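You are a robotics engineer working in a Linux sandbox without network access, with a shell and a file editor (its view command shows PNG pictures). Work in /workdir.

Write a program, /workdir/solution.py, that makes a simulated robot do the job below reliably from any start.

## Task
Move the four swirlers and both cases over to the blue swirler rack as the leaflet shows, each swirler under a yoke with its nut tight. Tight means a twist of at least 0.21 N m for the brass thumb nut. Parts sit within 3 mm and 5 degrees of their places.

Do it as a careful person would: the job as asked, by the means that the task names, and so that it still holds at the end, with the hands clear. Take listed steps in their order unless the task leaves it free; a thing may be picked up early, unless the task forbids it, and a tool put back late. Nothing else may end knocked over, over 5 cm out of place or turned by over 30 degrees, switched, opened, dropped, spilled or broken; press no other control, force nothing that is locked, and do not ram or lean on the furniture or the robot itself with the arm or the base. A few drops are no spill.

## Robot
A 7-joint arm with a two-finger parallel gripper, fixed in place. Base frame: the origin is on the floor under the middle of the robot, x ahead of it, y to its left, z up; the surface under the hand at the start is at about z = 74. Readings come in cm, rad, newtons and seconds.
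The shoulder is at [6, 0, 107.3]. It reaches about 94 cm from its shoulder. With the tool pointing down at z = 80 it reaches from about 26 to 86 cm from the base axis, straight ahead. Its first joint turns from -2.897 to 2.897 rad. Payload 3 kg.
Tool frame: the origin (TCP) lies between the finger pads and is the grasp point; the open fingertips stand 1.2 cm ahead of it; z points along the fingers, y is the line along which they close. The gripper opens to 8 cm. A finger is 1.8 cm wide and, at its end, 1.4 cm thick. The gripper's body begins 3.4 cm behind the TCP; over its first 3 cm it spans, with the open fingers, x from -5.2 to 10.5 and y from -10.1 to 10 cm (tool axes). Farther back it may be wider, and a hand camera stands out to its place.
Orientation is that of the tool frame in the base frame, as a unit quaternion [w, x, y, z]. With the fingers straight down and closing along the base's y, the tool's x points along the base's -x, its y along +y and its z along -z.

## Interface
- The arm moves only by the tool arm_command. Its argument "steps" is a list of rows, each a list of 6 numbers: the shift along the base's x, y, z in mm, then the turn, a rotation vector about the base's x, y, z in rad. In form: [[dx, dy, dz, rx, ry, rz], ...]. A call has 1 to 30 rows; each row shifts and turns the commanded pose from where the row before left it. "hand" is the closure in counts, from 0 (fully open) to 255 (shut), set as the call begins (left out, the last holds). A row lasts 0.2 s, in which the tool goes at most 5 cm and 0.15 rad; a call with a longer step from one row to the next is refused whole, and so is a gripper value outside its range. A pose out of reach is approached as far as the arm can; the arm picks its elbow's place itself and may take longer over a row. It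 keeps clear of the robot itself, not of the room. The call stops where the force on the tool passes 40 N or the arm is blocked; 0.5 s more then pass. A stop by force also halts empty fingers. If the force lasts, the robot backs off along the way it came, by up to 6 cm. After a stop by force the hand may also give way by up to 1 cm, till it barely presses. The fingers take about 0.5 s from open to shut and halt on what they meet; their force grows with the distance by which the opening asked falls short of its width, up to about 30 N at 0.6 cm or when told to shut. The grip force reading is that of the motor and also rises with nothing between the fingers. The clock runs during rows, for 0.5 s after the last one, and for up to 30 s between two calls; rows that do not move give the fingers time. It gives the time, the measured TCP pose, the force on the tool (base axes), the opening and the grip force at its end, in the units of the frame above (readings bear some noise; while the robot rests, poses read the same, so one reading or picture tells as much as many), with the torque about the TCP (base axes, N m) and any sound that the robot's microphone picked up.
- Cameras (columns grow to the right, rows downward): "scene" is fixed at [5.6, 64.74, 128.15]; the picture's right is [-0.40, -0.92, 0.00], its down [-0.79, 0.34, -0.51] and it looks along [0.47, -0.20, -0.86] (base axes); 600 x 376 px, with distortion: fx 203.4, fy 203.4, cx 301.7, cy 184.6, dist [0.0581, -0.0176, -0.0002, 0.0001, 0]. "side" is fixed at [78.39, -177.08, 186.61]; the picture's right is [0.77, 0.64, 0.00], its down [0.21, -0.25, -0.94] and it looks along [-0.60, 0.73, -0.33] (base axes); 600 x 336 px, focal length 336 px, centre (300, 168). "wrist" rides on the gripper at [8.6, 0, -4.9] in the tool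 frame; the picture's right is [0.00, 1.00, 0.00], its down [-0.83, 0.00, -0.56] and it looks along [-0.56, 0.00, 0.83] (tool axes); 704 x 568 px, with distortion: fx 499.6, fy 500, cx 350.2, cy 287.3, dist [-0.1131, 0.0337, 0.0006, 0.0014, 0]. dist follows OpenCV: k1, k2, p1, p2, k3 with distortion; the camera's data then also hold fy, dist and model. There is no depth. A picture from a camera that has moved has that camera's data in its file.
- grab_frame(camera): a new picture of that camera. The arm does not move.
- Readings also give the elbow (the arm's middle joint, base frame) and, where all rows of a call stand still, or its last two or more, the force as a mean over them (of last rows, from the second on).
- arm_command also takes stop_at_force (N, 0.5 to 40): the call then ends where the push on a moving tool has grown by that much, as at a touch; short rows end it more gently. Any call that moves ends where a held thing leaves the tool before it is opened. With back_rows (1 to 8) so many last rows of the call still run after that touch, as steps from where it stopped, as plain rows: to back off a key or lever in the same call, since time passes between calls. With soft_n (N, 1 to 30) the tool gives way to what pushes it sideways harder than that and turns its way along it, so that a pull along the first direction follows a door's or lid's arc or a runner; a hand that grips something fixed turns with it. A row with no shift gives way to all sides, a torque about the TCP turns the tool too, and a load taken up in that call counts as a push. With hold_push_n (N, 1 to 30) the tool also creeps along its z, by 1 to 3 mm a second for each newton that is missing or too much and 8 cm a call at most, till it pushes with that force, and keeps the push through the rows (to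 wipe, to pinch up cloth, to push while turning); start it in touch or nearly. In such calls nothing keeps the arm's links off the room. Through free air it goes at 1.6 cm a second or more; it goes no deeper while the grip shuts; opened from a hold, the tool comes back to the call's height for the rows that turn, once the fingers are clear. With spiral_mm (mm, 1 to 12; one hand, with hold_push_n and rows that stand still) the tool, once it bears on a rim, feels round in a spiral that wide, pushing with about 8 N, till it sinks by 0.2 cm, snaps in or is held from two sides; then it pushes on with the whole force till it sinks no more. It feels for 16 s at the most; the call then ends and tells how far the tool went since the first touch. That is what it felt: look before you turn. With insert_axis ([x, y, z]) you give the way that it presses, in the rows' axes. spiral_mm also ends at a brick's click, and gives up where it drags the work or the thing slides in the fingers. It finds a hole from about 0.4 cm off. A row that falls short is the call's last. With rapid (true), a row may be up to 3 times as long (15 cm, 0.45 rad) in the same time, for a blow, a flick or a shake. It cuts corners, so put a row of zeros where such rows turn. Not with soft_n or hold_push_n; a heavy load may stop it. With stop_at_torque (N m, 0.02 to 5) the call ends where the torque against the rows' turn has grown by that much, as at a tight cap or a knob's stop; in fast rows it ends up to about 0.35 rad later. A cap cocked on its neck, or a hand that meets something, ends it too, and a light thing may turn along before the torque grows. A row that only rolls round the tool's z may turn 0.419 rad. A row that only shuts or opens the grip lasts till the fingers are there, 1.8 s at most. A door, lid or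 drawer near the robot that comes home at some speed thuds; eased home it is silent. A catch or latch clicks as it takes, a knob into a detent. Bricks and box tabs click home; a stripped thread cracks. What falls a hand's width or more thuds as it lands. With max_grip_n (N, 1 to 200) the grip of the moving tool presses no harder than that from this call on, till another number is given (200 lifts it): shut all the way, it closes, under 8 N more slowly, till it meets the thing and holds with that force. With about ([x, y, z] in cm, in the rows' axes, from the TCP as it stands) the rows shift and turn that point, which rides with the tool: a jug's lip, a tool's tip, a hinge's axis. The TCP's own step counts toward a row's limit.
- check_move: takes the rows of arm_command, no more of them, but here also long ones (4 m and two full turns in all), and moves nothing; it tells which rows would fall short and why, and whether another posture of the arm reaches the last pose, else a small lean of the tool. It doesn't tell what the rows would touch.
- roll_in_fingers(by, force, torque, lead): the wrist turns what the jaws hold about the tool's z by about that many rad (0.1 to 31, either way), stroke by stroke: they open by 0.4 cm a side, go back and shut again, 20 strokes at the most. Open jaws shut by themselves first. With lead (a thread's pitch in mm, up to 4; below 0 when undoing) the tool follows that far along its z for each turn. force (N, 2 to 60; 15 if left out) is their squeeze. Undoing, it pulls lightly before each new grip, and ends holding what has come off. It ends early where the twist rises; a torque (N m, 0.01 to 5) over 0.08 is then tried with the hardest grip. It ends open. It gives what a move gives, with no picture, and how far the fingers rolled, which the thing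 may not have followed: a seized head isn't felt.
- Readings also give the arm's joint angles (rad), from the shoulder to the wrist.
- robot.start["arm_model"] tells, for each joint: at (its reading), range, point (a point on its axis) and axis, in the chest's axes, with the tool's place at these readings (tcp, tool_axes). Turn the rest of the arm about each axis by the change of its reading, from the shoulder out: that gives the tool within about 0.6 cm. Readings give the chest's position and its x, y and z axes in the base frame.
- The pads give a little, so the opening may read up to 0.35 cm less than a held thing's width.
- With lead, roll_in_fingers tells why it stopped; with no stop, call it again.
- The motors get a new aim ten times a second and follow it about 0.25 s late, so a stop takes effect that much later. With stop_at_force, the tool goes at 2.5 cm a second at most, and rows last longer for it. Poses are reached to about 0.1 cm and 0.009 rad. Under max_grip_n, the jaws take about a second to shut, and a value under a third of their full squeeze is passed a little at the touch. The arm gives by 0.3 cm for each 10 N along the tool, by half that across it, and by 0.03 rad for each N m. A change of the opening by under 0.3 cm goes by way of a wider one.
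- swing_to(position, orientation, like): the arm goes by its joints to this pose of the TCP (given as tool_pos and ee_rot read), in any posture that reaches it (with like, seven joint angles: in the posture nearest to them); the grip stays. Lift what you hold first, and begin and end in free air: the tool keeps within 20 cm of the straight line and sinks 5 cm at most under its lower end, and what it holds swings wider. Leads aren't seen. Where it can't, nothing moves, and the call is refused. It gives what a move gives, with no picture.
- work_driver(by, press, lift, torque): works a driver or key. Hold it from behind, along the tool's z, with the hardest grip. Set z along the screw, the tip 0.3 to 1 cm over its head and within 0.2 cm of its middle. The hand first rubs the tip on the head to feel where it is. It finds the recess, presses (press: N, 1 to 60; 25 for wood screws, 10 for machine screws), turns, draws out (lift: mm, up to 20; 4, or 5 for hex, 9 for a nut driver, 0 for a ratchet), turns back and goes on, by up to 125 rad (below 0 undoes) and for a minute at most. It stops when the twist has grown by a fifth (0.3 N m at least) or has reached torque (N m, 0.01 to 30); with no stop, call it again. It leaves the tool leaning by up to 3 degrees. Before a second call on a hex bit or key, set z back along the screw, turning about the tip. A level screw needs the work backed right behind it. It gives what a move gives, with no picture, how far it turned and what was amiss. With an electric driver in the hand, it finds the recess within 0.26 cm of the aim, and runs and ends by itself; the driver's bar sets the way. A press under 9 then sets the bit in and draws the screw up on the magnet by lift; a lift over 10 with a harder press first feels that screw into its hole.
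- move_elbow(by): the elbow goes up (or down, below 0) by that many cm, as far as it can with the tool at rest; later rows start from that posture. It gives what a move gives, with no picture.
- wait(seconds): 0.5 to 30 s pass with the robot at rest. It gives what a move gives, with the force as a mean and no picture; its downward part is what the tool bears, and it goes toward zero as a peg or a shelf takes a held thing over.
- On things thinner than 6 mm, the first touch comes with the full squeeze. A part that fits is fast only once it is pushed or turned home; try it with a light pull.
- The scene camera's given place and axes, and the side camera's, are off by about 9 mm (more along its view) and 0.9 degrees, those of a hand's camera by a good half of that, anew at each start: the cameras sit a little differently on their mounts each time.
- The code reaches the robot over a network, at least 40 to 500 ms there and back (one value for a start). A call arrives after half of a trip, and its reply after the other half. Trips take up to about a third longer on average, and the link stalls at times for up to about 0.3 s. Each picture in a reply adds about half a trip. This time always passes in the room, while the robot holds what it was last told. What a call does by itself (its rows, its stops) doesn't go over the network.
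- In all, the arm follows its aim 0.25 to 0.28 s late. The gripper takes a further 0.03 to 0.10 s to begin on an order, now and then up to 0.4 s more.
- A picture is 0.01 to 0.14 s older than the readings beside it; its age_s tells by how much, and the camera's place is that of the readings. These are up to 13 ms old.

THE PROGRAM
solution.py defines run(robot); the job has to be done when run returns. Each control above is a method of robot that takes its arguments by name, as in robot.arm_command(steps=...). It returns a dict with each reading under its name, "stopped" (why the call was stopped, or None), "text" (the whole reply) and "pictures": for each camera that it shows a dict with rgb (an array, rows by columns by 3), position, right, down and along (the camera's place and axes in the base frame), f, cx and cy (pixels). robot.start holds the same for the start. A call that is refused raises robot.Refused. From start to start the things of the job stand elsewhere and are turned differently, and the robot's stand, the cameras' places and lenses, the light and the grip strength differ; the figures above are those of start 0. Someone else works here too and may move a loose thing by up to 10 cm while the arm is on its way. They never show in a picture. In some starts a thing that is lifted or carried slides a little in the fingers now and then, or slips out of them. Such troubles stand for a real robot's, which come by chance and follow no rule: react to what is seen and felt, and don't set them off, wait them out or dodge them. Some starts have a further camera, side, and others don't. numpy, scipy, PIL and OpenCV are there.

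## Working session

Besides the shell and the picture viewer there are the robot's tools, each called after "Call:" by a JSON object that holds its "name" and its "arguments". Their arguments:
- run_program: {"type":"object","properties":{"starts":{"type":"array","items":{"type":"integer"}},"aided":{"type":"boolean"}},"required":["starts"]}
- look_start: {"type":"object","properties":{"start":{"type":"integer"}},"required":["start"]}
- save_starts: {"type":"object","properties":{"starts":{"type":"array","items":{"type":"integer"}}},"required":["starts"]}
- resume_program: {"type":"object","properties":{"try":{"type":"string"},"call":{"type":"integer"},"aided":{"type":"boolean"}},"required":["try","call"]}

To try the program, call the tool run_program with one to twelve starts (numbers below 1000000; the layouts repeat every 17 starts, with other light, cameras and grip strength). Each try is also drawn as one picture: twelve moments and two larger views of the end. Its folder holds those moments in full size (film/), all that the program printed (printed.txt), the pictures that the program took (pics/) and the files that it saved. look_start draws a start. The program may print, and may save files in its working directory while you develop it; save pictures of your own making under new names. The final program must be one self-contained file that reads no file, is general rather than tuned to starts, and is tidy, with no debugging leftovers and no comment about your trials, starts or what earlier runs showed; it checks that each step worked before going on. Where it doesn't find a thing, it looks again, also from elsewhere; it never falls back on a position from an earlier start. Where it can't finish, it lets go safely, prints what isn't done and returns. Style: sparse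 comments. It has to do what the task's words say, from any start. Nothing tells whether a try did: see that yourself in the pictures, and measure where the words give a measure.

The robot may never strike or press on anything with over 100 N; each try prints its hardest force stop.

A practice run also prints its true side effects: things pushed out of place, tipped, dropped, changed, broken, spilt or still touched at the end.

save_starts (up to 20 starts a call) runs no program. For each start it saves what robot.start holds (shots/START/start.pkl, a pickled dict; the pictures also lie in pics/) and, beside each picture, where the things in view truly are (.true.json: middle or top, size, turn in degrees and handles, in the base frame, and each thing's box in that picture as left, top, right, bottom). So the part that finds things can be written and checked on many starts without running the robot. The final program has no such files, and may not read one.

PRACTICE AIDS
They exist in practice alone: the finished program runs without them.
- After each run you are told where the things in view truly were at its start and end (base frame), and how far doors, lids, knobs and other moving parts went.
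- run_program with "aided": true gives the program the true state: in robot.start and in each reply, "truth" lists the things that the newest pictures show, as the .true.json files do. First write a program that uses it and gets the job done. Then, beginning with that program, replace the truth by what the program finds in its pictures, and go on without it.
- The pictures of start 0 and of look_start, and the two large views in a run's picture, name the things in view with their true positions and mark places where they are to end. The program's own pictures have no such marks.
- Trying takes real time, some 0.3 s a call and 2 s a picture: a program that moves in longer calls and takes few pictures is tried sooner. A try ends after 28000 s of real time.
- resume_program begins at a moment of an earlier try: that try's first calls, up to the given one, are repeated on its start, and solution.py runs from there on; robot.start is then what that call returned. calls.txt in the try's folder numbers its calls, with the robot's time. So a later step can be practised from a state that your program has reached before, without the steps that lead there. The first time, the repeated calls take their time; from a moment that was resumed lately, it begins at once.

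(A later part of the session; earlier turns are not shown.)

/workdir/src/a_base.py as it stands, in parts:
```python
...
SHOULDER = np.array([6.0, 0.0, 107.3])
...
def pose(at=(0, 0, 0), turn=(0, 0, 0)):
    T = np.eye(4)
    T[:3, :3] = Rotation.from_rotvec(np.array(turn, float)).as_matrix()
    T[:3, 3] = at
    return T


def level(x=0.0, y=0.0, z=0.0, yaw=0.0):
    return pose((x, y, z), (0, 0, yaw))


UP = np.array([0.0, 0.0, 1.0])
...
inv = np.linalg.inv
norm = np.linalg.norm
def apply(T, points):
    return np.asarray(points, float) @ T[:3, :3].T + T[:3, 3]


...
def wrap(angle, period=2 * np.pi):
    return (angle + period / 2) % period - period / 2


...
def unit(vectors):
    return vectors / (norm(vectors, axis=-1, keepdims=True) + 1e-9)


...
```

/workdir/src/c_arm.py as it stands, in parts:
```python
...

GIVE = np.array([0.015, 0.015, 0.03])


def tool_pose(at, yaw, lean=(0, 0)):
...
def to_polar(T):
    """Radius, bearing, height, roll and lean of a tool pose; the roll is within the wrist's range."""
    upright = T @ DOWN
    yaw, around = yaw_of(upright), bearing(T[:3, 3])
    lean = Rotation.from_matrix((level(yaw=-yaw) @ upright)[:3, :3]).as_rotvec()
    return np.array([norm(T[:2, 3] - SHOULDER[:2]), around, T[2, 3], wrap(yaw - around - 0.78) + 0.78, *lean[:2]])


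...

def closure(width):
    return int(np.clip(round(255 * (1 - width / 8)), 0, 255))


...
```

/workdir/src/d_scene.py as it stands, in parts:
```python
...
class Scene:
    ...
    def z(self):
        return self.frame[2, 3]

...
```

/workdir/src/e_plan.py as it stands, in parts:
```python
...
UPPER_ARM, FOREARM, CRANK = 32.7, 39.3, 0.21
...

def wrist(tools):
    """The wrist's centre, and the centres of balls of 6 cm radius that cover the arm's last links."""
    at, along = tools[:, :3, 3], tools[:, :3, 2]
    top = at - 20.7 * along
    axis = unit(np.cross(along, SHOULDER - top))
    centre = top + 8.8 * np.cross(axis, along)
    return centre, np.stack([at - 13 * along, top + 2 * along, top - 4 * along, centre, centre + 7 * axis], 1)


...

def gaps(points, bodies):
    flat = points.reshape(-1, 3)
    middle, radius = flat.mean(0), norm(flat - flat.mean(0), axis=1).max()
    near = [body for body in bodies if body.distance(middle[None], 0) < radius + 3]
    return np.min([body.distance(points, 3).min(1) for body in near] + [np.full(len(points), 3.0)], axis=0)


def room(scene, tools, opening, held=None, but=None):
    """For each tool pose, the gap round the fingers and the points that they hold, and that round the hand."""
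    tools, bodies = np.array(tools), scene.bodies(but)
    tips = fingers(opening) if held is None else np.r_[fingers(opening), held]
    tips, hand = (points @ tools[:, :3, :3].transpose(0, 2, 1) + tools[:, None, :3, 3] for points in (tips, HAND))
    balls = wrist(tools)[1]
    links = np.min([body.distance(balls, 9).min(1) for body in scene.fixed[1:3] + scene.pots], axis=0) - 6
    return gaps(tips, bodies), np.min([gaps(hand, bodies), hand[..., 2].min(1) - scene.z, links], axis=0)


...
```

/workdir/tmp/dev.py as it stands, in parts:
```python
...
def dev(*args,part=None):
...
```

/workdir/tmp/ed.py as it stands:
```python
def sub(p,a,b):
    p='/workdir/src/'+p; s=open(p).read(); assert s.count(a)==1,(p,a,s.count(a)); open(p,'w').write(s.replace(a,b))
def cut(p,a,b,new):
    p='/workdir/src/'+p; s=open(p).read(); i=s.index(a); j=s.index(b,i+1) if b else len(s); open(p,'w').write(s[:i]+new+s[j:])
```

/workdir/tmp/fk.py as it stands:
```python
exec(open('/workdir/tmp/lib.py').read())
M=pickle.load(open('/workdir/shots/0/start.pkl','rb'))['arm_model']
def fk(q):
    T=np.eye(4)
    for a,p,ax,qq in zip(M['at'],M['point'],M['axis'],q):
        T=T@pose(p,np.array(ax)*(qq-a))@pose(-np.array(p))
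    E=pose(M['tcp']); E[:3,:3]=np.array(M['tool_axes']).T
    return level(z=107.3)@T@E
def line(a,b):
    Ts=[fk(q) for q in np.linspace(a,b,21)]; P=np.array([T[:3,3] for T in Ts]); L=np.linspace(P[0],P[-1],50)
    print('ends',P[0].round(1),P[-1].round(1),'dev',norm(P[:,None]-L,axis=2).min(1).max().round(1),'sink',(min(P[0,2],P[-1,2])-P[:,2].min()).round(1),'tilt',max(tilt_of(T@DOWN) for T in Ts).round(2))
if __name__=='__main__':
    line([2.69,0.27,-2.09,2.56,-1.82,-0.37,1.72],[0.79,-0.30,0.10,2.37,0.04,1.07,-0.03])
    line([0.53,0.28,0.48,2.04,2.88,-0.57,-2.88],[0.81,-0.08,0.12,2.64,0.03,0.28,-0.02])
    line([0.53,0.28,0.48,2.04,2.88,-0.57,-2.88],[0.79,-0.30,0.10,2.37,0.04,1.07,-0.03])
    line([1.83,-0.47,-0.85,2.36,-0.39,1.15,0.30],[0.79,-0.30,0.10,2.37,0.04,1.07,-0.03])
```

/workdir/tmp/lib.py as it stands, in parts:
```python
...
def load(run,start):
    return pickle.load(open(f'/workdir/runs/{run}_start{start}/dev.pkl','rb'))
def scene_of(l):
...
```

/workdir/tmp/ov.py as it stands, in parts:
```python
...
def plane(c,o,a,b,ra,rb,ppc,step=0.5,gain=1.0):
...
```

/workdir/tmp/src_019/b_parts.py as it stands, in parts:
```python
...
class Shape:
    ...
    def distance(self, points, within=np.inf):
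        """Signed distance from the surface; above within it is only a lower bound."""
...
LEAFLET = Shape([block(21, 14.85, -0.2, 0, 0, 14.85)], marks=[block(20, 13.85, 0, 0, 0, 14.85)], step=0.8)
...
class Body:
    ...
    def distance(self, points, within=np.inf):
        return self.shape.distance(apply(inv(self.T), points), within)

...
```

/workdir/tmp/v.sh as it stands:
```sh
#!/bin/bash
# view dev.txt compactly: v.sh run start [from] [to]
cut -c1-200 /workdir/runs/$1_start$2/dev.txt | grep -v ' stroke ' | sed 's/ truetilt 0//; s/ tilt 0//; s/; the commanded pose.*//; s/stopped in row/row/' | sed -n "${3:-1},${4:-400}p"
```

```bash
cd /workdir && grep -l move_elbow runs/*/calls.txt | head; cat > tmp/t20.py <<'E'
__name__='x'
exec(open('/workdir/tmp/fk.py').read())
for k in M: print(k,np.round(M[k],3).tolist() if not isinstance(M[k],str) else M[k])
D=load('025',71)
for i,(n,k,o) in enumerate(D['calls']):
    if n=='check_move' and 505<i<512: print(i,o)
print(D['calls'][514][2])
E
python3 tmp/t20.py; tmp/v.sh 025 71 1 3000 | awk '{c=substr($2,2)+0; if(c>500&&c<560)print}'
```

```text
runs/022_start61/calls.txt
runs/023_start63/calls.txt
runs/024_start63/calls.txt
at [0.126, -0.431, 0.006, 2.64, 0.003, 0.933, 0.13]
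range [[-2.862, 2.862], [-1.728, 1.728], [-2.862, 2.862], [0.105, 3.037], [-2.862, 2.862], [-0.576, 3.124], [-3.648, 2.077]]
point [[6.0, 0.0, 0.0], [6.0, 0.0, 0.0], [-7.1, -1.66, 28.71], [0.33, -0.67, 32.16], [35.79, 3.97, 15.92], [35.79, 3.97, 15.92], [44.52, 5.11, 5.22]]
axis [[0.0, 0.0, 1.0], [-0.126, 0.992, 0.0], [-0.414, -0.053, 0.908], [-0.131, 0.991, -0.002], [0.797, 0.104, -0.596], [-0.129, 0.992, 0.0], [0.0, 0.0, -1.0]]
768s c502 p73 twist 0.32 -0.11 2.73 -0.14 [-1.20 -0.10 -0.20] row 5: the torque grew by the amount as
773s c507 p74 confirm 0.91 0.00 | nut [-3.40 5.20 6.30] err [0.03 0.05 0.02]
773s c508 p74 plan 2.43 [79.96 0.61 76.04 -0.10 0.14 -0.20] 2.80 | nut [28.17 23.15 0.80]
786s c511 p75 spot 0.94 0.08 | nut [28.13 23.21 0.80] err [0.07 0.01 0.02]
788s c514 p76 spot 0.93 0.02 | nut [28.13 23.19 0.80] err [0.06 -0.00 0.02]
791s c516 p76 closed 0.01 28.60 [1.10 -0.30 13.50]
794s c518 p76 TROUBLE the fingers missed the nut
803s c521 p77 seek nut 1
805s c524 p78 seek nut 1
808s c527 p79 seek nut 1
811s c530 p80 seek nut 1
813s c533 p81 seek nut 0
813s c534 p81 plan 2.92 [80.02 0.62 76.04 -0.11 0.14 -0.20] 2.80 | nut [27.37 23.36 0.80]
821s c537 p82 spot 0.94 0.03 | nut [27.34 23.37 0.80] err [0.01 -0.01 0.02]
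823s c540 p83 spot 0.83 0.10 | nut [27.40 23.44 0.80] err [0.10 0.00 0.02]
826s c541 p83 NOTE row 6: the arm was blocked (forearm on something outside)
826s c541 p83 closed 4.10 0.10 [-0.50 -0.30 -0.70]
828s c543 p83 TROUBLE the fingers missed the nut
839s c546 p84 seek nut 1
841s c549 p85 seek nut 1
845s c552 p86 seek nut 1
848s c555 p87 seek nut 1
850s c558 p88 seek nut 0
850s c559 p88 plan 3.13 [79.96 0.62 76.04 -0.11 0.14 -0.20] 2.80 | nut [27.35 23.28 0.80]Traceback (most recent call last):
  File "/workdir/tmp/t20.py", line 3, in <module>
    for k in M: print(k,np.round(M[k],3).tolist() if not isinstance(M[k],str) else M[k])
                        ~~~~~~~~^^^^^^^^
    return _wrapfunc(a, 'round', decimals=decimals, out=out)
    return _wrapit(obj, method, *args, **kwds)
    result = getattr(arr, method)(*args, **kwds)
numpy._core._exceptions._UFuncOutputCastingError: Cannot cast ufunc 'multiply' output from dtype('float64') to dtype('bool') with casting rule 'same_kind'
```

```bash
cd /workdir && grep move_elbow runs/02[234]*/calls.txt | cut -c1-300 | head; cat runs/022_start61/printed.txt | cut -c1-1500 | head -20; cat > tmp/t20.py <<'E'
__name__='x'
exec(open('/workdir/tmp/fk.py').read())
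for k in list(M)[4:]: print(k,M[k])
D=load('025',71)
for i,(n,k,o) in enumerate(D['calls']):
    if n=='check_move' and 505<i<509: print(i,o)
print(D['calls'][514][2])
E
python3 tmp/t20.py
```

```text
runs/022_start61/calls.txt:85 135.0 s move_elbow
runs/023_start63/calls.txt:196 353.4 s move_elbow
runs/024_start63/calls.txt:185 332.4 s move_elbow
[2.454, 0.473, -1.895, 2.595, -1.614, -0.572, 2.075]
home ok [0.782, -0.302, 0.105, 2.372, 0.031, 1.068, -0.024] 127.0 0.04
lean35 ok [0.548, -0.492, 0.347, 2.627, 0.279, 0.642, -0.199] 128.4 0.04
lean60 ok [0.543, -0.55, 0.426, 2.768, 0.557, 0.318, -0.394] 129.7 0.04
same ok [1.264, -0.553, -0.447, 2.763, -0.597, 0.33, 0.428] 132.1 0.04
home nolike ok [0.812, -0.298, 0.077, 2.368, 0.021, 1.073, -0.019] 134.0 0.04
elbow [0.812, -0.298, 0.077, 2.37, 0.021, 1.072, -0.017]
home ok [0.812, -0.298, 0.077, 2.37, 0.021, 1.072, -0.017] 135.9 0.04
slides [False, False, False, False, False, False, False]
tcp [44.52, 5.11, -4.78]
tool_axes [[-1.0, 0.0, 0.0], [0.0, 1.0, 0.0], [0.0, 0.0, -1.0]]
507 {'stopped': None, 'text': 'every row is in reach', 'every row is in reach': ''}
508 {'stopped': None, 'text': 'every row is in reach', 'every row is in reach': ''}
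{'stopped': None, 'text': "t: 789.9\ntool_pos: [71.8, 45.93, 76.82]\nee_rot: [0.083, -0.251, 0.96, 0.094]\ncontact_force: [0.1, -0.2, -0.3]\nmoment: [0.02, -0.01, 0.0]\nopening: 4.09\ngripper_force: 0.1\njoint angles: [0.871, 1.218, -0.459, 1.061, 0.761, 0.792, -0.279]\nelbow: [29.59, 22.26, 111.2]\njoints allow a turn about the tool's z of: [2.443, -3.84]\nthe forearm leant on something, up to 26 N\nchest position: [-0.07, -0.07, 107.3]\nchest axes: [[1.0, 0.0, 0.0008], [0.0, 1.0, 0.0007], [-0.0008, -0.0007, 1.0]]", 't': 789.9, 'tool_pos': [71.8, 45.93, 76.82], 'ee_rot': [0.083, -0.251, 0.96, 0.094], 'contact_force': [0.1, -0.2, -0.3], 'moment': [0.02, -0.01, 0.0], 'opening': 4.09, 'gripper_force': 0.1, 'joint angles': [0.871, 1.218, -0.459, 1.061, 0.761, 0.792, -0.279], 'elbow': [29.59, 22.26, 111.2], "joints allow a turn about the tool's z of": [2.443, -3.84], 'the forearm leant on something, up to 26 N': '', 'chest position': [-0.07, -0.07, 107.3], 'chest axes': [[1.0, 0.0, 0.0008], [0.0, 1.0, 0.0007], [-0.0008, -0.0007, 1.0]]}
```

```bash
cd /workdir && cat > tmp/t21.py <<'E'
import glob,pickle,re,collections,sys
std={'stopped','text','t','tool_pos','ee_rot','contact_force','moment','opening','gripper_force','joint angles','elbow',"joints allow a turn about the tool's z of",'chest position','chest axes'}
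C=collections.defaultdict(list)
allq=[]
for f in sorted(glob.glob('runs/*/dev.pkl')):
    if len(sys.argv)>1 and f.split('/')[1][:3] not in sys.argv[1:]: continue
    D=pickle.load(open(f,'rb'))
    for i,(n,k,o) in enumerate(D['calls']):
        if n in('check_move','grab_frame'): continue
        for key in o:
            if key not in std: C[re.sub(r'-?[0-9.]+','#',key+':'+str(o[key]))[:110]].append((f.split('/')[1],i+1,key))
for k,v in C.items():
    print(len(v),k,dict(collections.Counter(a for a,_,_ in v)) if 'lean' in k or len(v)<12 else '')
for k,v in C.items():
    if 'lean' in k: print([(a,b,c[4:11]+c[-5:]) for a,b,c in v][:60])
E
python3 tmp/t21.py
```

```text
2096 mean force:[#, #, #] 
642 stopped in row #:the force on the tool changed by as much as was asked; the commanded pose now lies on the row 
132 the tool went since the first touch:[#, #, #] 
109 stopped in row #:it sank and bears again, or is held from two sides; the commanded pose is now the measured on 
11 out of reach, approached as far as the arm can:row # (row #: joint # at its end (# is at the shoulder); short  {'014_start1': 2, '014_start16': 2, '015_start4': 2, '019_start61': 3, '020_start61': 1, '021_start61': 1}
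688 stops so far:#, the hardest at # N 
4 stopped in row #:the force on the tool passed its limit at # N (the readings are from after the stop); the com {'014_start1': 1, '014_start11': 1, '017_start12': 1, '019_start65': 1}
65 out of reach, approached as far as the arm can:row # (row #: joint #, # at its end (# is at the shoulder); sho 
2 out of reach, approached as far as the arm can:row # (row #: the arm is stretched; short by # cm and # rad) {'014_start1': 2}
211 stopped in row #:the torque grew by the amount asked; the commanded pose is now the measured one 
26 stopped in row #:the held thing left the tool; the commanded pose is now the measured one 
2 out of reach, approached as far as the arm can:row #, #, #, #, #, # (row #: joint # at its end (# is at the sh {'015_start4': 2}
1 out of reach, approached as far as the arm can:row # (row #: joint #, #, # at its end (# is at the shoulder);  {'017_start12': 1}
1 out of reach, approached as far as the arm can:row # (row #: the arm would meet the robot's body; short by # c {'017_start12': 1}
2 heard:thud {'018_start25': 1, '018_start33': 1}
3 out of reach, approached as far as the arm can:row # {'022_start61': 1, '023_start63': 1, '024_start63': 1}
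29 the forearm leant on something, up to # N: {'025_start71': 11, '025_start78': 18}
40 hardest press of base, trunk or arm so far:# N 
42 stops so far:# 
10 stopped in row #:the arm was blocked (forearm on something outside); the commanded pose is now the measured on {'025_start71': 3, '025_start78': 7}
2 stopped in row #:the arm was blocked; the commanded pose is now the measured one {'025_start78': 2}
[('025_start71', 515, 'forearm 26 N'), ('025_start71', 516, 'forearm 25 N'), ('025_start71', 541, 'forearm 44 N'), ('025_start71', 542, 'forearm 10 N'), ('025_start71', 543, 'forearm 10 N'), ('025_start71', 566, 'forearm 43 N'), ('025_start71', 567, 'forearmo 7 N'), ('025_start71', 568, 'forearmo 7 N'), ('025_start71', 591, 'forearm 43 N'), ('025_start71', 592, 'forearm 11 N'), ('025_start71', 593, 'forearm 10 N'), ('025_start78', 506, 'forearm 21 N'), ('025_start78', 510, 'forearm 28 N'), ('025_start78', 513, 'forearm 54 N'), ('025_start78', 516, 'forearm 20 N'), ('025_start78', 519, 'forearm 40 N'), ('025_start78', 522, 'forearm 21 N'), ('025_start78', 525, 'forearm 39 N'), ('025_start78', 528, 'forearm 22 N'), ('025_start78', 531, 'forearm 44 N'), ('025_start78', 534, 'forearm 12 N'), ('025_start78', 537, 'forearm 38 N'), ('025_start78', 540, 'forearm 12 N'), ('025_start78', 543, 'forearm 38 N'), ('025_start78', 546, 'forearm 12 N'), ('025_start78', 549, 'forearm 44 N'), ('025_start78', 552, 'forearm 12 N'), ('025_start78', 555, 'forearm 46 N'), ('025_start78', 557, 'forearm 12 N')]
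```

```bash
cd /workdir && cat > tmp/links.py <<'E'
__name__='x'
exec(open('/workdir/tmp/fk.py').read())
def frames(q):
    T=level(z=107.3); P=[];A=[]
    for a,p,ax,qq in zip(M['at'],M['point'],M['axis'],q):
        P.append(apply(T,p)); A.append(T[:3,:3]@unit(np.array(ax)))
        T=T@pose(p,unit(np.array(ax))*(qq-a))@pose(-np.array(p))
    return np.array(P),np.array(A)
S5=np.array([[0,3,0,5],[0,8.2,0,4.8],[0,0,-22,5.5],[0,4,-18,4.5],[0,7,-14,3],[0,8,-11,3],[0,9,-8,3],[0,9.3,-5,3.3]])
def link5(q):
    P,A=frames(q); z,y=A[4],A[5]; x=np.cross(y,z)
    return P[4]+S5[:,:3]@np.array([x,y,z])
def swivel(q):
    P,A=frames(q); w=unit(P[4]-SHOULDER); e=P[3]-SHOULDER; left=unit(np.cross(UP,w)); up=np.cross(w,left)
    return np.arctan2(e@left,e@up)
E
cat > tmp/t22.py <<'E'
exec(open('/workdir/tmp/links.py').read())
for run,s,calls in (('025',71,(510,513,515,541,542,543)),('025',78,(504,506,510,513,516,519))):
    D=load(run,s)
    for c in calls:
        n,k,o=D['calls'][c-1]
        if 'joint angles' not in o: continue
        l=[p for p in D['pics'] if p['call']<=c][-1]; sc=scene_of(l); q=o['joint angles']; B=link5(q)
        real=Body(LEAFLET,sc.leaflet.T); T=fk(q)
        print(s,c,[k[-5:] for k in o if 'leant' in k],np.round(q,2),'sw',swivel(q).round(2),'true',(real.distance(B)-S5[:,3]).round(1),'wall',(sc.backdrop.distance(B)-S5[:,3]).min().round(1),'model',(sc.leaflet.distance(wrist(T[None])[1][0])-6).round(1))
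    print(apply(inv(sc.leaflet.T),B).round(1))
E
python3 tmp/t22.py
```

```text
71 510 [] [ 0.77  1.18 -0.46  1.    0.71  0.89 -0.31] sw 0.42 true [ 5.9  2.  24.  19.8 16.5 13.3 10.2  7. ] wall 9.4 model [ 7.9  8.5 10.   9.3  3.9]
71 513 [] [ 0.88  1.19 -0.47  1.09  0.76  0.81 -0.28] sw 0.44 true [ 1.9  0.1 22.9 18.7 15.4 12.2  9.1  5.9] wall 9.7 model [2.1 2.4 3.9 4.5 1.5]
71 515 [' 26 N'] [ 0.87  1.22 -0.46  1.06  0.76  0.79 -0.28] sw 0.44 true [ 1.4 -0.4 22.3 18.2 14.9 11.7  8.6  5.3] wall 9.6 model [2.4 2.4 3.7 4.1 0.9]
71 541 [' 44 N'] [ 0.92  1.23 -0.52  1.05  0.84  0.81 -0.3 ] sw 0.49 true [ 1.1 -0.6 22.2 18.  14.7 11.6  8.4  5.2] wall 9.2 model [1.4 1.4 2.9 3.5 0.9]
71 542 [' 10 N'] [ 0.92  1.23 -0.52  1.06  0.84  0.8  -0.3 ] sw 0.49 true [ 1.1 -0.6 22.2 18.  14.7 11.6  8.4  5.2] wall 9.3 model [1.5 1.5 2.9 3.5 0.9]
71 543 [' 10 N'] [ 0.92  1.21 -0.52  1.09  0.83  0.82 -0.3 ] sw 0.49 true [ 1.7 -0.1 22.7 18.5 15.2 12.   8.8  5.6] wall 9.5 model [1.5 1.8 3.4 4.2 1.5]
[[21.7 17.7  6.6]
 [17.4 19.8  4.7]
 [16.6 19.4 28.2]
 [14.7 20.5 23. ]
 [13.5 21.2 18.2]
 [13.7 21.2 15. ]
 [13.9 21.2 11.8]
 [14.7 21.   8.9]]
78 506 [' 21 N'] [ 0.88  0.93 -0.55  1.64  0.9   0.38 -0.46] sw 0.44 true [ 2.2 -0.9 20.7 16.  12.5  9.6  6.6  3.8] wall 8.2 model [5.2 5.3 7.  7.3 2.9]
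78 510 [' 28 N'] [ 0.87  0.94 -0.54  1.63  0.91  0.38 -0.46] sw 0.44 true [ 2.  -1.1 20.5 15.9 12.4  9.4  6.4  3.6] wall 8.0 model [5.3 5.2 6.9 7.1 2.7]
78 513 [' 54 N'] [ 0.87  0.94 -0.54  1.63  0.91  0.36 -0.46] sw 0.43 true [ 1.9 -1.2 20.5 15.9 12.4  9.4  6.4  3.6] wall 7.9 model [5.1 5.1 6.8 7.  2.7]
78 516 [' 20 N'] [ 0.87  0.94 -0.54  1.63  0.9   0.38 -0.46] sw 0.43 true [ 1.9 -1.2 20.4 15.8 12.3  9.3  6.4  3.5] wall 8.0 model [5.1 5.1 6.7 7.  2.6]
78 519 [' 40 N'] [ 0.86  0.94 -0.53  1.63  0.91  0.36 -0.46] sw 0.43 true [ 1.9 -1.2 20.5 15.8 12.3  9.4  6.4  3.6] wall 8.0 model [5.  5.  6.7 6.9 2.6]
[[21.8 18.2  6.8]
 [18.8 21.   3.6]
 [13.3 25.6 26. ]
 [12.8 26.1 20.3]
 [13.  26.1 15.3]
 [13.8 25.4 12.4]
 [14.6 24.7  9.4]
 [15.9 23.7  6.9]]
```

```bash
cd /workdir && cat > tmp/t23.py <<'E'
exec(open('/workdir/tmp/links.py').read())
for run,s in (('025',71),('025',78),('019',61),('025',75),('025',80)):
    D=load(run,s); out=[]
    for p in D['pics']:
        o=[x[2] for x in D['calls'][:p['call']] if 'joint angles' in x[2]]
        if o: out.append(int(round(swivel(o[-1]['joint angles'])*100)))
    print(s,*out)
D=load('025',78)
for c in range(440,507):
    n,k,o=D['calls'][c-1]
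    if 'joint angles' in o and n!='grab_frame' and 'stop_at_torque' not in k and k.get('hand')!=140: print(c,len(k['steps']),to_polar(fk(o['joint angles'])).round(2),np.round(o['joint angles'],2),swivel(o['joint angles']).round(2))
E
python3 tmp/t23.py
```

```text
71 -3 6 6 17 21 15 10 17 11 0 3 19 10 11 11 19 14 17 17 17 14 13 8 8 7 12 12 54 54 55 51 7 4 7 6 5 6 4 5 5 5 4 -9 -9 -9 6 4 -3 -10 -13 60 41 15 22 23 40 38 41 49 51 54 15 -6 25 28 27 28 24 26 34 36 35 30 27 30 42 44 24 16 -4 9 31 53 51 27 21 -4 10 34 52 53 31 24 -4 12 36 56 54
78 7 1 0 -1 2 0 0 -6 -3 -3 -5 4 -3 -5 -5 4 1 -6 -8 -7 0 -10 -11 -12 -1 0 -14 -14 -15 -1 -1 -13 -14 -14 -4 -2 -4 -17 -22 3 1 1 -1 1 -1 0 0 2 1 -4 -1 -8 -11 -11 -3 -2 3 4 3 -2 -1 -3 3 3 3 -11 -6 -6 -32 -33 -33 19 17 20 44 43 43 43 43 42 42 42
61 5 1 0 -1 2 0 0 -6 -3 -3 -5 4 -4 -5 -5 -3 -1 4 -2 -6 -8 -4 -24 -24 -27 4 29 -18 -21 -3 4 7 8 9 3 1 1 1 8 3 -1 1 1 7 3 4 6 6 6 3 3 0 -23 7 34 10 7 -12 0 0 4 7 8 16 16 6 -1 4 1 19 8 5 18 17 16 8 6 9 8 24 16 28 31 33 27 16 18 47 48 49 24 13 16 27 25 24 -26 -1 0 -5 1 -1 -2 7 -1 0 -2 -1 -1 9 10 7 -46 -49 -49 -7 16 16 27 29 30 25 19 48 49 49 24 16 -3 -10
75 0 7 3 10 12 15 8 9 4 5 18 24 2 2 2 17 12 1 2 2 9 10 2 2 1 8 8 -2 -2 -2 6 5 8 10 10 2 5 9 9 9 -1 1 2 3 3 4 3 -15 -16 -16 5 4 10 11 11 8 6 1 9 11 11 1 -1 -2 11 11 11 -4 -5 -7 -19 -18 -18 4 -14 2 -41 -42 -42 -18 -4 -18 -7 -2 -19 -14 -21 10 -8 10 -9 -8 -8 12 -6 12 -7 -6 -7 13 -5 13 -5 -6 -6 14 -4 14 -9 -8 -8 16 1 17 -4 -5 -6 20 4 20 -2 -2 -4 22 7 22 1 0 -1 7 9 9 12 25 24 27 39 14 11 22 22 22 44 21 19 19 21 35 38 35 37
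80 -6 0 1 6 9 4 2 2 -1 -5 -3 11 0 0 -1 9 6 7 9 9 7 5 0 -1 -1 4 3 1 2 3 2 1 0 1 0 12 6 8 12 11 7 5 -6 -7 -7 13 10 3 5 4 4 13 15 17 10 -3 6 2 16 12 12 16 17 18 15 11 11 24 24 24 15 12 12 37 37 37 18 16 15 19 22 22 3 16 36 36 37 38 16 6 3
496 1 [51.09  0.94 80.92  0.44  0.    0.01] [ 1.56  0.46 -0.56  2.32  0.53  0.48 -0.82] 0.24
498 1 [51.22  0.94 81.03 -0.02  0.   -0.  ] [ 1.62  0.48 -0.62  2.32  0.6   0.5  -0.41] 0.27
499 5 [51.17  0.94 84.12 -0.02  0.   -0.  ] [ 1.68  0.4  -0.69  2.34  0.5   0.54 -0.34] 0.25
501 4 [51.3   0.94 90.22 -0.15 -0.   -0.  ] [ 1.83  0.26 -0.88  2.34  0.32  0.65 -0.07] 0.2
506 19 [73.82  0.35 81.26 -0.09 -0.   -0.4 ] [ 0.88  0.93 -0.55  1.64  0.9   0.38 -0.46] 0.44
```

```bash
cd /workdir && cat > tmp/t24.py <<'E'
exec(open('/workdir/tmp/links.py').read())
allphi=[]
for f in sorted(glob.glob('runs/*/dev.pkl')):
    r=f.split('/')[1]
    if r[:3] not in sys.argv[1:]: continue
    D=pickle.load(open(f,'rb')); ls=[p for p in D['pics'] if p.get('state')]
    if not ls: continue
    sc=scene_of(ls[-1]); real=Body(LEAFLET,sc.leaflet.T); rows=[]
    for c,(n,k,o) in enumerate(D['calls'],1):
        if 'joint angles' not in o or 'stop_at_torque' in k or k.get('hand')==140: continue
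        q=o['joint angles']; B=link5(q); T=fk(q); P,A=frames(q); along=T[:3,2]; top=T[:3,3]-20.7*along; ax=unit(np.cross(along,SHOULDER-top))
        phi=np.arctan2(np.cross(ax,A[5])@along,ax@A[5]); allphi.append((phi,swivel(q),to_polar(T)[0]))
        rows.append(((real.distance(B)-S5[:,3]).min(),(sc.leaflet.distance(wrist(T[None])[1][0])-6).min(),c,phi,swivel(q),*apply(inv(sc.rack.T),T[:3,3])[:2]))
    m=min(rows)
    if m[0]<4: print(r,int(r.split('start')[1])%17,np.round(m,2))
a=np.array(allphi); print(np.percentile(a[:,:2],[0,0.1,1,5,50,95,99,99.9,100],axis=0).T); print(np.percentile(a[a[:,2]>65,:2],[0,0.1,1,5,50,95,99,99.9,100],axis=0).T)
E
export OMP_NUM_THREADS=1 OPENBLAS_NUM_THREADS=1; python3 tmp/t24.py 014 015 016 017 018 019 025
cat > solution.py <<'E'
import numpy as np
def run(robot):
    def show(n,r): print(n,r['t'],r['tool_pos'],r['ee_rot'],r['joint angles'],r['elbow'],r['stopped'],[l for l in r['text'].splitlines() if 'lean' in l or 'elbow ' in l])
    show('start',robot.start)
    show('up',robot.move_elbow(by=20))
    show('up',robot.move_elbow(by=20))
    for d in (1,-1,1,-1):
        show('move',robot.arm_command(steps=[[-10*d,-5*d,5*d,0,0,0]]*5))
    show('down',robot.move_elbow(by=-1))
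    show('up',robot.move_elbow(by=5))
E
```

```text
015_start1 1 [  2.19   3.02 631.     0.18   0.19  30.    15.93]
015_start11 11 [  0.35   1.   490.     0.21   0.18  29.64  21.68]
015_start3 3 [  1.13   0.57 460.     0.08  -0.01  28.35  23.4 ]
017_start15 15 [ -0.1    2.28 340.     0.7    0.95  33.52  22.88]
017_start5 5 [  2.97   5.6  299.     0.62   0.86  27.41  20.5 ]
018_start29 12 [ -0.38   2.56 354.     0.32   0.51  35.15  17.3 ]
018_start32 15 [  0.96   2.14 444.     0.24  -0.2   33.44  23.06]
019_start56 5 [  3.21   5.71 519.     0.57   0.18  27.53  20.45]
019_start59 8 [  3.91   2.08 462.    -0.11  -0.28  31.81  19.28]
019_start61 10 [  1.27   1.18 609.     0.1    0.1   31.79  21.71]
019_start63 12 [  0.46   2.46 502.     0.23   0.34  35.51  17.39]
019_start65 14 [  0.25   3.63 611.     0.43   0.2   25.76  17.16]
019_start66 15 [ -0.07   2.38 458.     0.59   0.21  33.69  22.89]
019_start67 16 [  2.79   2.06 477.     0.02   0.03  31.01  16.82]
025_start69 1 [  0.47   2.91 669.     0.34   0.44  29.56  16.18]
025_start71 3 [ -0.71   0.91 592.     0.35   0.56  27.23  23.9 ]
025_start78 10 [ -1.39   2.31 555.     0.57   0.41  34.55  22.19]
025_start79 11 [  1.68   0.5  496.    -0.01  -0.05  30.73  25.47]
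025_start80 12 [  0.33   2.48 511.     0.25   0.37  35.46  17.12]
025_start83 15 [ -0.02   2.37 533.     0.64   0.34  34.01  22.76]
[[-2.872 -2.628 -1.053 -0.637 -0.018  0.614  2.121  2.891  2.895]
 [-1.655 -1.595 -1.118 -0.433 -0.006  0.48   0.828  1.121  2.329]]
[[-1.104 -1.    -0.557 -0.275 -0.061  0.324  0.588  0.704  0.74 ]
 [-1.655 -1.651 -0.976 -0.422 -0.065  0.436  0.851  0.967  2.108]]
```

Call:
{"name": "resume_program", "arguments": {"try": "025_start71", "call": 510}}

```text
start 71: the program ran to its end; ended at 797 s after 8 calls; force stops 0; side effects: none; picture: runs/026_start71/film.png
truly, at the start (base frame, cm): small swirler middle [12.0, 64.2, 77.1], turned -50.0 degrees; neck yoke middle [9.6, 56.0, 74.5], turned 33.0 degrees; small swirler middle [18.9, 72.6, 77.1], turned 91.0 degrees; neck yoke middle [19.9, 44.2, 74.5], turned 98.0 degrees; small swirler middle [23.9, 80.7, 77.1], turned 62.0 degrees; neck yoke middle [29.1, 33.7, 74.5], turned 62.0 degrees; small swirler middle [9.1, 74.9, 77.1], turned 9.0 degrees; neck yoke middle [43.0, 22.9, 74.5], turned 43.0 degrees; pin case middle [48.8, 25.9, 75.9], turned -130.0 degrees; target case middle [68.2, 37.4, 75.9], turned -91.0 degrees; brass thumb nut middle [56.6, 18.5, 74.8], turned 68.0 degrees; brass thumb nut middle [52.3, 31.5, 74.8], turned 12.0 degrees; brass thumb nut middle [36.4, 21.3, 74.8], turned -179.0 degrees
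truly, at the end (base frame, cm): small swirler middle [42.6, 42.0, 78.6], turned -91.0 degrees; neck yoke middle [33.0, 51.6, 79.0], turned -45.0 degrees; small swirler middle [37.7, 46.8, 78.6], turned 91.0 degrees; neck yoke middle [37.7, 46.8, 79.0], turned 135.0 degrees; small swirler middle [28.1, 56.5, 78.6], turned 64.0 degrees; neck yoke middle [42.6, 42.0, 79.0], turned 135.0 degrees; small swirler middle [32.9, 51.6, 78.6], turned -12.0 degrees; neck yoke middle [28.1, 56.5, 79.0], turned -45.0 degrees; pin case middle [48.8, 25.9, 75.9], turned -130.0 degrees; target case middle [68.2, 37.4, 75.9], turned -91.0 degrees; brass thumb nut middle [36.6, 55.3, 80.3], turned 69.0 degrees; brass thumb nut middle [41.4, 50.5, 80.3], turned -2.0 degrees; brass thumb nut middle [46.2, 45.7, 80.3], turned -171.0 degrees; brass thumb nut middle [71.6, 45.8, 74.8], turned 44.0 degrees; leaflet middle [49.4, 63.3, 91.3], turned -45.0 degrees; blue swirler rack middle [35.3, 49.3, 77.4], turned -45.0 degrees
start 785.7 [75.83, 41.48, 80.63] [0.078, -0.253, 0.96, 0.091] [0.773, 1.183, -0.456, 1.005, 0.709, 0.888, -0.309] [31.63, 19.79, 112.01] None []
up 786.8 [75.86, 41.47, 80.66] [0.078, -0.253, 0.96, 0.091] [0.747, 1.171, -0.403, 1.011, 0.653, 0.873, -0.291] [31.7, 19.38, 112.85] None []
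up 787.9 [75.83, 41.5, 80.66] [0.078, -0.253, 0.96, 0.091] [0.665, 1.141, -0.251, 1.023, 0.483, 0.834, -0.234] [32.37, 18.0, 113.13] None []
move 789.5 [70.7, 39.01, 83.09] [0.079, -0.252, 0.96, 0.092] [0.723, 0.876, -0.246, 1.452, 0.508, 0.677, -0.305] [29.55, 17.75, 121.56] None []
move 791.1 [75.84, 41.44, 80.67] [0.077, -0.253, 0.96, 0.09] [0.656, 1.14, -0.239, 1.025, 0.466, 0.833, -0.227] [32.72, 18.01, 113.14] None []
move 792.7 [70.77, 38.94, 83.16] [0.079, -0.252, 0.96, 0.092] [0.71, 0.871, -0.23, 1.454, 0.492, 0.674, -0.298] [29.51, 17.43, 121.37] None []
move 794.3 [75.82, 41.44, 80.6] [0.077, -0.252, 0.96, 0.09] [0.648, 1.138, -0.223, 1.025, 0.45, 0.829, -0.222] [32.73, 17.94, 113.26] None []
down 795.5 [75.87, 41.52, 80.64] [0.078, -0.253, 0.96, 0.092] [0.731, 1.166, -0.375, 1.011, 0.623, 0.866, -0.283] [31.86, 19.06, 112.89] None []
up 796.7 [75.83, 41.54, 80.63] [0.078, -0.253, 0.96, 0.091] [0.649, 1.14, -0.223, 1.023, 0.45, 0.827, -0.222] [32.79, 17.76, 113.09] None []
```

```bash
cd /workdir && cp -r src tmp/src_025 && cat tmp/ed.py && cat > tmp/e1.py <<'E'
exec(open('/workdir/tmp/ed.py').read())
cut('e_plan.py','def wrist(tools):','def gaps(points',
'''def wrist(tools, twist=0.0):
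    """The wrist's centre, and the centres of balls of 6 cm radius that cover the arm's last links."""
    at, along = tools[:, :3, 3], tools[:, :3, 2]
    angle = last_joint(tools) + twist
    axis = np.sin(angle)[:, None] * tools[:, :3, 0] + np.cos(angle)[:, None] * tools[:, :3, 1]
    top = at - WRIST * along
    centre = top + 8.8 * np.cross(axis, along)
    return centre, np.stack([at - 13 * along, top + 2 * along, top - 4 * along, centre, centre + 7.5 * axis], 1)


def posture(tools):
    """The arm's stretch and the wrist's bend and twist for each tool pose, with the elbow at its highest."""
    way, along = wrist(tools)[0] - SHOULDER, tools[:, :3, 2]
    stretch, ahead = norm(way, axis=1), unit(way * (1 - UP))
    corner = np.arccos(np.clip((FOREARM ** 2 + stretch ** 2 - UPPER_ARM ** 2) / (2 * FOREARM * stretch), -1, 1))
    slope = corner - np.arcsin(way[:, 2] / stretch) + CRANK
    bend = np.arctan2(-along[:, 2], (along * ahead).sum(1)) - slope
    return stretch, bend, np.arctan2(np.cross(ahead, along)[:, 2], abs(np.tan(bend)) + 0.12)


def spare_reach(tools):
    """How far each pose is from stretching or folding the arm fully, or bending the wrist back to its end."""
    stretch, bend, _ = posture(np.array(tools))
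    return np.min([71.2 - stretch, stretch - 22, 5 * (bend + 0.55)], axis=0)


def link_room(scene, tools, twists):
    """For each tool pose, the least gap round the arm's last links over some twists of the wrist."""
    balls = np.concatenate([wrist(np.array(tools), twist)[1] for twist in twists], axis=1)
    return np.min([body.distance(balls, 9).min(1) for body in scene.fixed[1:3] + scene.pots], axis=0) - 6


''')
sub('e_plan.py','''    balls = wrist(tools)[1]
    links = np.min([body.distance(balls, 9).min(1) for body in scene.fixed[1:3] + scene.pots], axis=0) - 6
''','''    links = link_room(scene, tools, (0, posture(tools)[2]))
''')
sub('c_arm.py','''GIVE = np.array([0.015, 0.015, 0.03])
''','''GIVE = np.array([0.015, 0.015, 0.03])
WRIST = 20.7
''')
sub('c_arm.py','''def closure(width):''','''def last_joint(tools):
    """The last joint's angle at each tool pose if the wrist is not twisted out of the arm's plane."""
    toward = ((SHOULDER - tools[:, :3, 3])[:, None] @ tools[:, :3, :3])[:, 0]
    return np.arctan2(-toward[:, 1], toward[:, 0])


def closure(width):''')
E
python3 tmp/e1.py; cat > tmp/t25.py <<'E'
exec(open('/workdir/tmp/links.py').read())
rows=[]
for f in sorted(glob.glob('runs/*/dev.pkl')):
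    r=f.split('/')[1]
    if r[:3] not in ('018','019','025'): continue
    D=pickle.load(open(f,'rb'))
    for c,(n,k,o) in enumerate(D['calls'],1):
        if 'joint angles' not in o or 'stop_at_torque' in k or k.get('hand')==140 or n=='grab_frame': continue
        rows.append(o['joint angles'])
Q=np.array(rows); np.save('tmp/Q.npy',Q)
T=np.array([fk(q) for q in Q]); sw=np.array([swivel(q) for q in Q]); C=np.array([frames(q)[0][4] for q in Q])
tw=wrap(Q[:,6]-last_joint(T)); st,b,z=posture(T)
print('centre err',np.percentile(norm(wrist(T,tw)[0]-C,axis=1),[50,100]))
far=(st>58)&(b>0.1)
s=far&(abs(sw)<0.06); print(s.sum()); o=np.argsort(z[s]); print(np.c_[z[s],tw[s],sw[s],b[s],st[s]][o][np.r_[0:12:2,-12:0:2]])
A=np.c_[z[far],sw[far]]; x=np.linalg.lstsq(A,tw[far],rcond=None)[0]; print(x,np.percentile(abs(A@x-tw[far]),[50,90,99]))
print(np.percentile(tw[st>50],[0,0.1,1,50,99,99.9,100]))
E
export OMP_NUM_THREADS=1 OPENBLAS_NUM_THREADS=1; python3 tmp/t25.py
```

```text
def sub(p,a,b):
    p='/workdir/src/'+p; s=open(p).read(); assert s.count(a)==1,(p,a,s.count(a)); open(p,'w').write(s.replace(a,b))
def cut(p,a,b,new):
    p='/workdir/src/'+p; s=open(p).read(); i=s.index(a); j=s.index(b,i+1) if b else len(s); open(p,'w').write(s[:i]+new+s[j:])
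centre err [0.005 0.011]
216
[[-0.575  0.254  0.029  0.823 70.987]
 [-0.567  0.276  0.056  0.832 70.431]
 [-0.507  0.318  0.005  0.91  69.434]
 [-0.261  0.194  0.016  1.031 69.706]
 [-0.249  0.203  0.011  1.054 69.251]
 [-0.222  0.184 -0.047  0.68  66.764]
 [ 0.065 -0.132 -0.023  1.338 66.616]
 [ 0.086  0.005 -0.038  0.206 61.433]
 [ 0.11   0.064 -0.06   0.14  60.679]
 [ 0.208 -0.129  0.014  0.535 69.779]
 [ 0.213 -0.12  -0.018  0.31  69.814]
 [ 0.247 -0.119 -0.039  0.326 70.071]]
[-0.577 -0.642] [0.022 0.097 0.367]
[-0.645 -0.635 -0.571  0.032  0.465  0.953  1.104]
```

```bash
cd /workdir && cat > tmp/e1.py <<'E'
exec(open('/workdir/tmp/ed.py').read())
cut('e_plan.py','def wrist(tools','def spare_reach(',
'''def wrist(tools, twist=0.0):
    """The wrist's centre, and the centres of balls of 6 cm radius that cover the arm's last links."""
    at, along = tools[:, :3, 3], tools[:, :3, 2]
    angle = last_joint(tools, at - SHOULDER) + twist
    axis = np.sin(angle)[:, None] * tools[:, :3, 0] + np.cos(angle)[:, None] * tools[:, :3, 1]
    top = at - 20.7 * along
    centre = top + 8.8 * np.cross(axis, along)
    return centre, np.stack([at - 13 * along, top + 2 * along, top - 4 * along, centre, centre + 7.5 * axis], 1)


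def posture(tools):
    """The arm's stretch and the wrist's bend and twist for each tool pose, with the elbow at its highest."""
    way, along = wrist(tools)[0] - SHOULDER, tools[:, :3, 2]
    stretch, ahead = norm(way, axis=1), unit(way * (1 - UP))
    corner = np.arccos(np.clip((FOREARM ** 2 + stretch ** 2 - UPPER_ARM ** 2) / (2 * FOREARM * stretch), -1, 1))
    slope = corner - np.arcsin(way[:, 2] / stretch) + CRANK
    bend = np.arctan2(-along[:, 2], (along * ahead).sum(1)) - slope
    forearm = np.cos(slope)[:, None] * ahead - np.sin(slope)[:, None] * UP
    kink = norm(np.cross(forearm, along), axis=1)
    return stretch, bend, wrap(last_joint(tools, forearm) - last_joint(tools, way), np.pi) * kink / (kink + 0.12)


''')
sub('c_arm.py','''WRIST = 20.7
''','')
cut('c_arm.py','def last_joint(','def closure(','''def last_joint(tools, forearms):
    """The last joint's angle at each tool pose, for a forearm that points a given way."""
    back = -(forearms[:, None] @ tools[:, :3, :3])[:, 0]
    return np.arctan2(-back[:, 1], back[:, 0])


''')
E
python3 tmp/e1.py; cat > tmp/t25.py <<'E'
exec(open('/workdir/tmp/links.py').read())
Q=np.load('tmp/Q.npy')
T=np.array([fk(q) for q in Q]); sw=np.array([swivel(q) for q in Q]); C=np.array([frames(q)[0][4] for q in Q])
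tw=wrap(Q[:,6]-last_joint(T,T[:,:3,3]-SHOULDER)); st,b,z=posture(T)
print('centre err',np.percentile(norm(wrist(T,tw)[0]-C,axis=1),[50,100]))
far=(st>58)&(b>0.1)
s=far&(abs(sw)<0.06); print(s.sum()); o=np.argsort(z[s]); print(np.c_[z[s],tw[s],sw[s],b[s],st[s]][o][np.r_[0:12:2,-12:0:2]])
A=np.c_[z[far],sw[far]]; x=np.linalg.lstsq(A,tw[far],rcond=None)[0]; print(x,np.percentile(abs(A@x-tw[far]),[50,90,99]))
print(np.percentile((tw-z)[st>50],[0,0.1,1,50,99,99.9,100]))
E
export OMP_NUM_THREADS=1 OPENBLAS_NUM_THREADS=1; python3 tmp/t25.py; timeout 560 python3 tmp/dry.py 3 10 11 12 14 15 1 7 0 5
```

```text
centre err [0.005 0.011]
216
[[-0.183 -0.193  0.008  0.446 64.24 ]
 [-0.145 -0.132 -0.023  1.338 66.616]
 [-0.135 -0.119 -0.02   0.306 70.057]
 [-0.122 -0.133  0.016  0.537 69.398]
 [-0.121 -0.091 -0.05   1.388 60.563]
 [-0.119 -0.095 -0.04   1.39  60.771]
 [ 0.121  0.127 -0.011  1.371 59.745]
 [ 0.204  0.194  0.016  1.031 69.706]
 [ 0.211  0.205  0.007  1.079 69.105]
 [ 0.282  0.254  0.029  0.823 70.987]
 [ 0.305  0.279  0.023  0.833 70.506]
 [ 0.337  0.309  0.039  0.915 69.476]]
[ 0.851 -0.629] [0.017 0.083 0.389]
[-0.717 -0.715 -0.67   0.023  0.438  1.276  1.362]
layout 3 49s rows 2196
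  swirler [-30.  14.] cost 1.11 [-1.06  0.   -0.4 ] w 2.6
  yoke [ 24. -13.] cost 2.86 [-1.44  0.   -0.1 ] w 1.26
  nut [28. 23.] cost 3.45 [-0.11  0.07 -0.3 ] w 2.8
  draw 0.34 [79.15  0.55 76.97 -0.29 -0.   -0.2 ] [-0. -4.  0.]
  nut [31. 20.] cost 1.20 [ 0.98  0.07 -0.2 ] w 2.8
layout 10 44s rows 2118
  nut [27. 24.] cost inf None w None
  draw 0.7 [72.66  0.39 77.08 -0.13  0.   -0.4 ] [-0. -4.  0.]
  nut [30. 21.] cost 1.41 [ 1.07  0.14 -0.4 ] w 2.8
layout 11 58s rows 2175
  yoke [  6. -13.] cost 2.81 [ 1.22 -0.07 -0.1 ] w 3.8
  nut [24. 25.] cost inf None w None
  draw 1.48 [75.73  0.66 76.71 -0.15  0.08 -0.4 ] [-0. -2.  0.]
  nut [25. 24.] cost inf None w None
  draw 0.91 [73.55  0.64 76.61 -0.38  0.08 -0.2 ] [ 1.53 -3.7   0.  ]
  nut [29. 22.] cost 1.53 [-0.12  0.07 -0.2 ] w 2.8
    way nut 4.5s 29,22,4 35,22,4 41,18,7 23,-9,7 -10,-9,11 -10,5,11 -10,5,10
  target case [32. 11.] cost 1.13 [ 1.74 -0.   -0.  ] w 7
layout 12 42s rows 2155
  swirler [-28.  22.] cost 3.56 [1.92 0.   0.9 ] w 2.6
  yoke [ -7. -11.] cost 4.24 [ 1.65 -0.    0.6 ] w 3.8
  draw 0.01 [41.16  1.25 76.22  0.06 -0.   -0.  ] [-2.83 -2.83  0.  ]
  yoke [ -7. -15.] cost 1.00 [ 1.61 -0.    0.4 ] w 3.8
layout 14 31s rows 2068
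  target case [26. 17.] cost 1.96 [ 1.83  0.   -0.5 ] w 7
layout 15 52s rows 2054
  nut [25.  8.] cost 1.13 [-1.4  0.   0.1] w 2.8
  nut [34. 23.] cost 2.06 [ 0.92  0.07 -0.4 ] w 2.8
    way nut 11.0s 34,23,4 34,19,7 23,5,4 17,5,10 -10,5,10
  target case [32.  7.] cost 1.11 [ 1.68  0.   -0.  ] w 7
layout 1 53s rows 2068
  yoke [ -7. -12.] cost 2.17 [-1.29 -0.   -0.4 ] w 3.8
  yoke [  8. -11.] cost 5.73 [-1.6   0.07 -0.3 ] w 2
  draw 0.0 [37.02  0.23 76.27  0.03 -0.   -0.  ] [-4.  0.  0.]
  pin case [28. 15.] cost 1.26 [-0.51  0.    0.1 ] w 4.4
layout 7 32s rows 2178
  nut [28. 18.] cost inf None w None
  draw 3.07 [83.87  0.46 76.65  2.41 -0.08  0.3 ] [-0. -4.  0.]
  nut [31. 15.] cost inf None w None
  draw 0.78 [80.94  0.5  77.03  1.08  0.   -0.3 ] [-1.53 -3.7   0.  ]
  pin case [40.  7.] cost 1.20 [ 0.4 -0.  -0.4] w 4.4
layout 0 44s rows 2142
  yoke [ -1. -14.] cost 1.20 [1.85 0.   0.4 ] w 3.8
  nut [29. 26.] cost inf None w None
  draw 4.47 [78.96  0.47 76.75  3.16 -0.09  0.7 ] [-1.53 -3.7   0.  ]
  nut [30. 22.] cost 2.07 [ 2.79 -0.14  0.4 ] w 2.8
  target case [29.  9.] cost 1.12 [ 1.74 -0.   -0.  ] w 7
layout 5 45s rows 2026
  yoke [ -3. -12.] cost 2.83 [ 1.57 -0.07  0.2 ] w 3.8
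  nut [27. 21.] cost 2.47 [-0.14  0.14 -0.1 ] w 2.8
    way nut 4.2s 27,21,4 33,21,4 39,17,7 23,-9,7 23,-9,4 -10,-9,5 -10,-9,11 -10,5,11 -10,5,10
```

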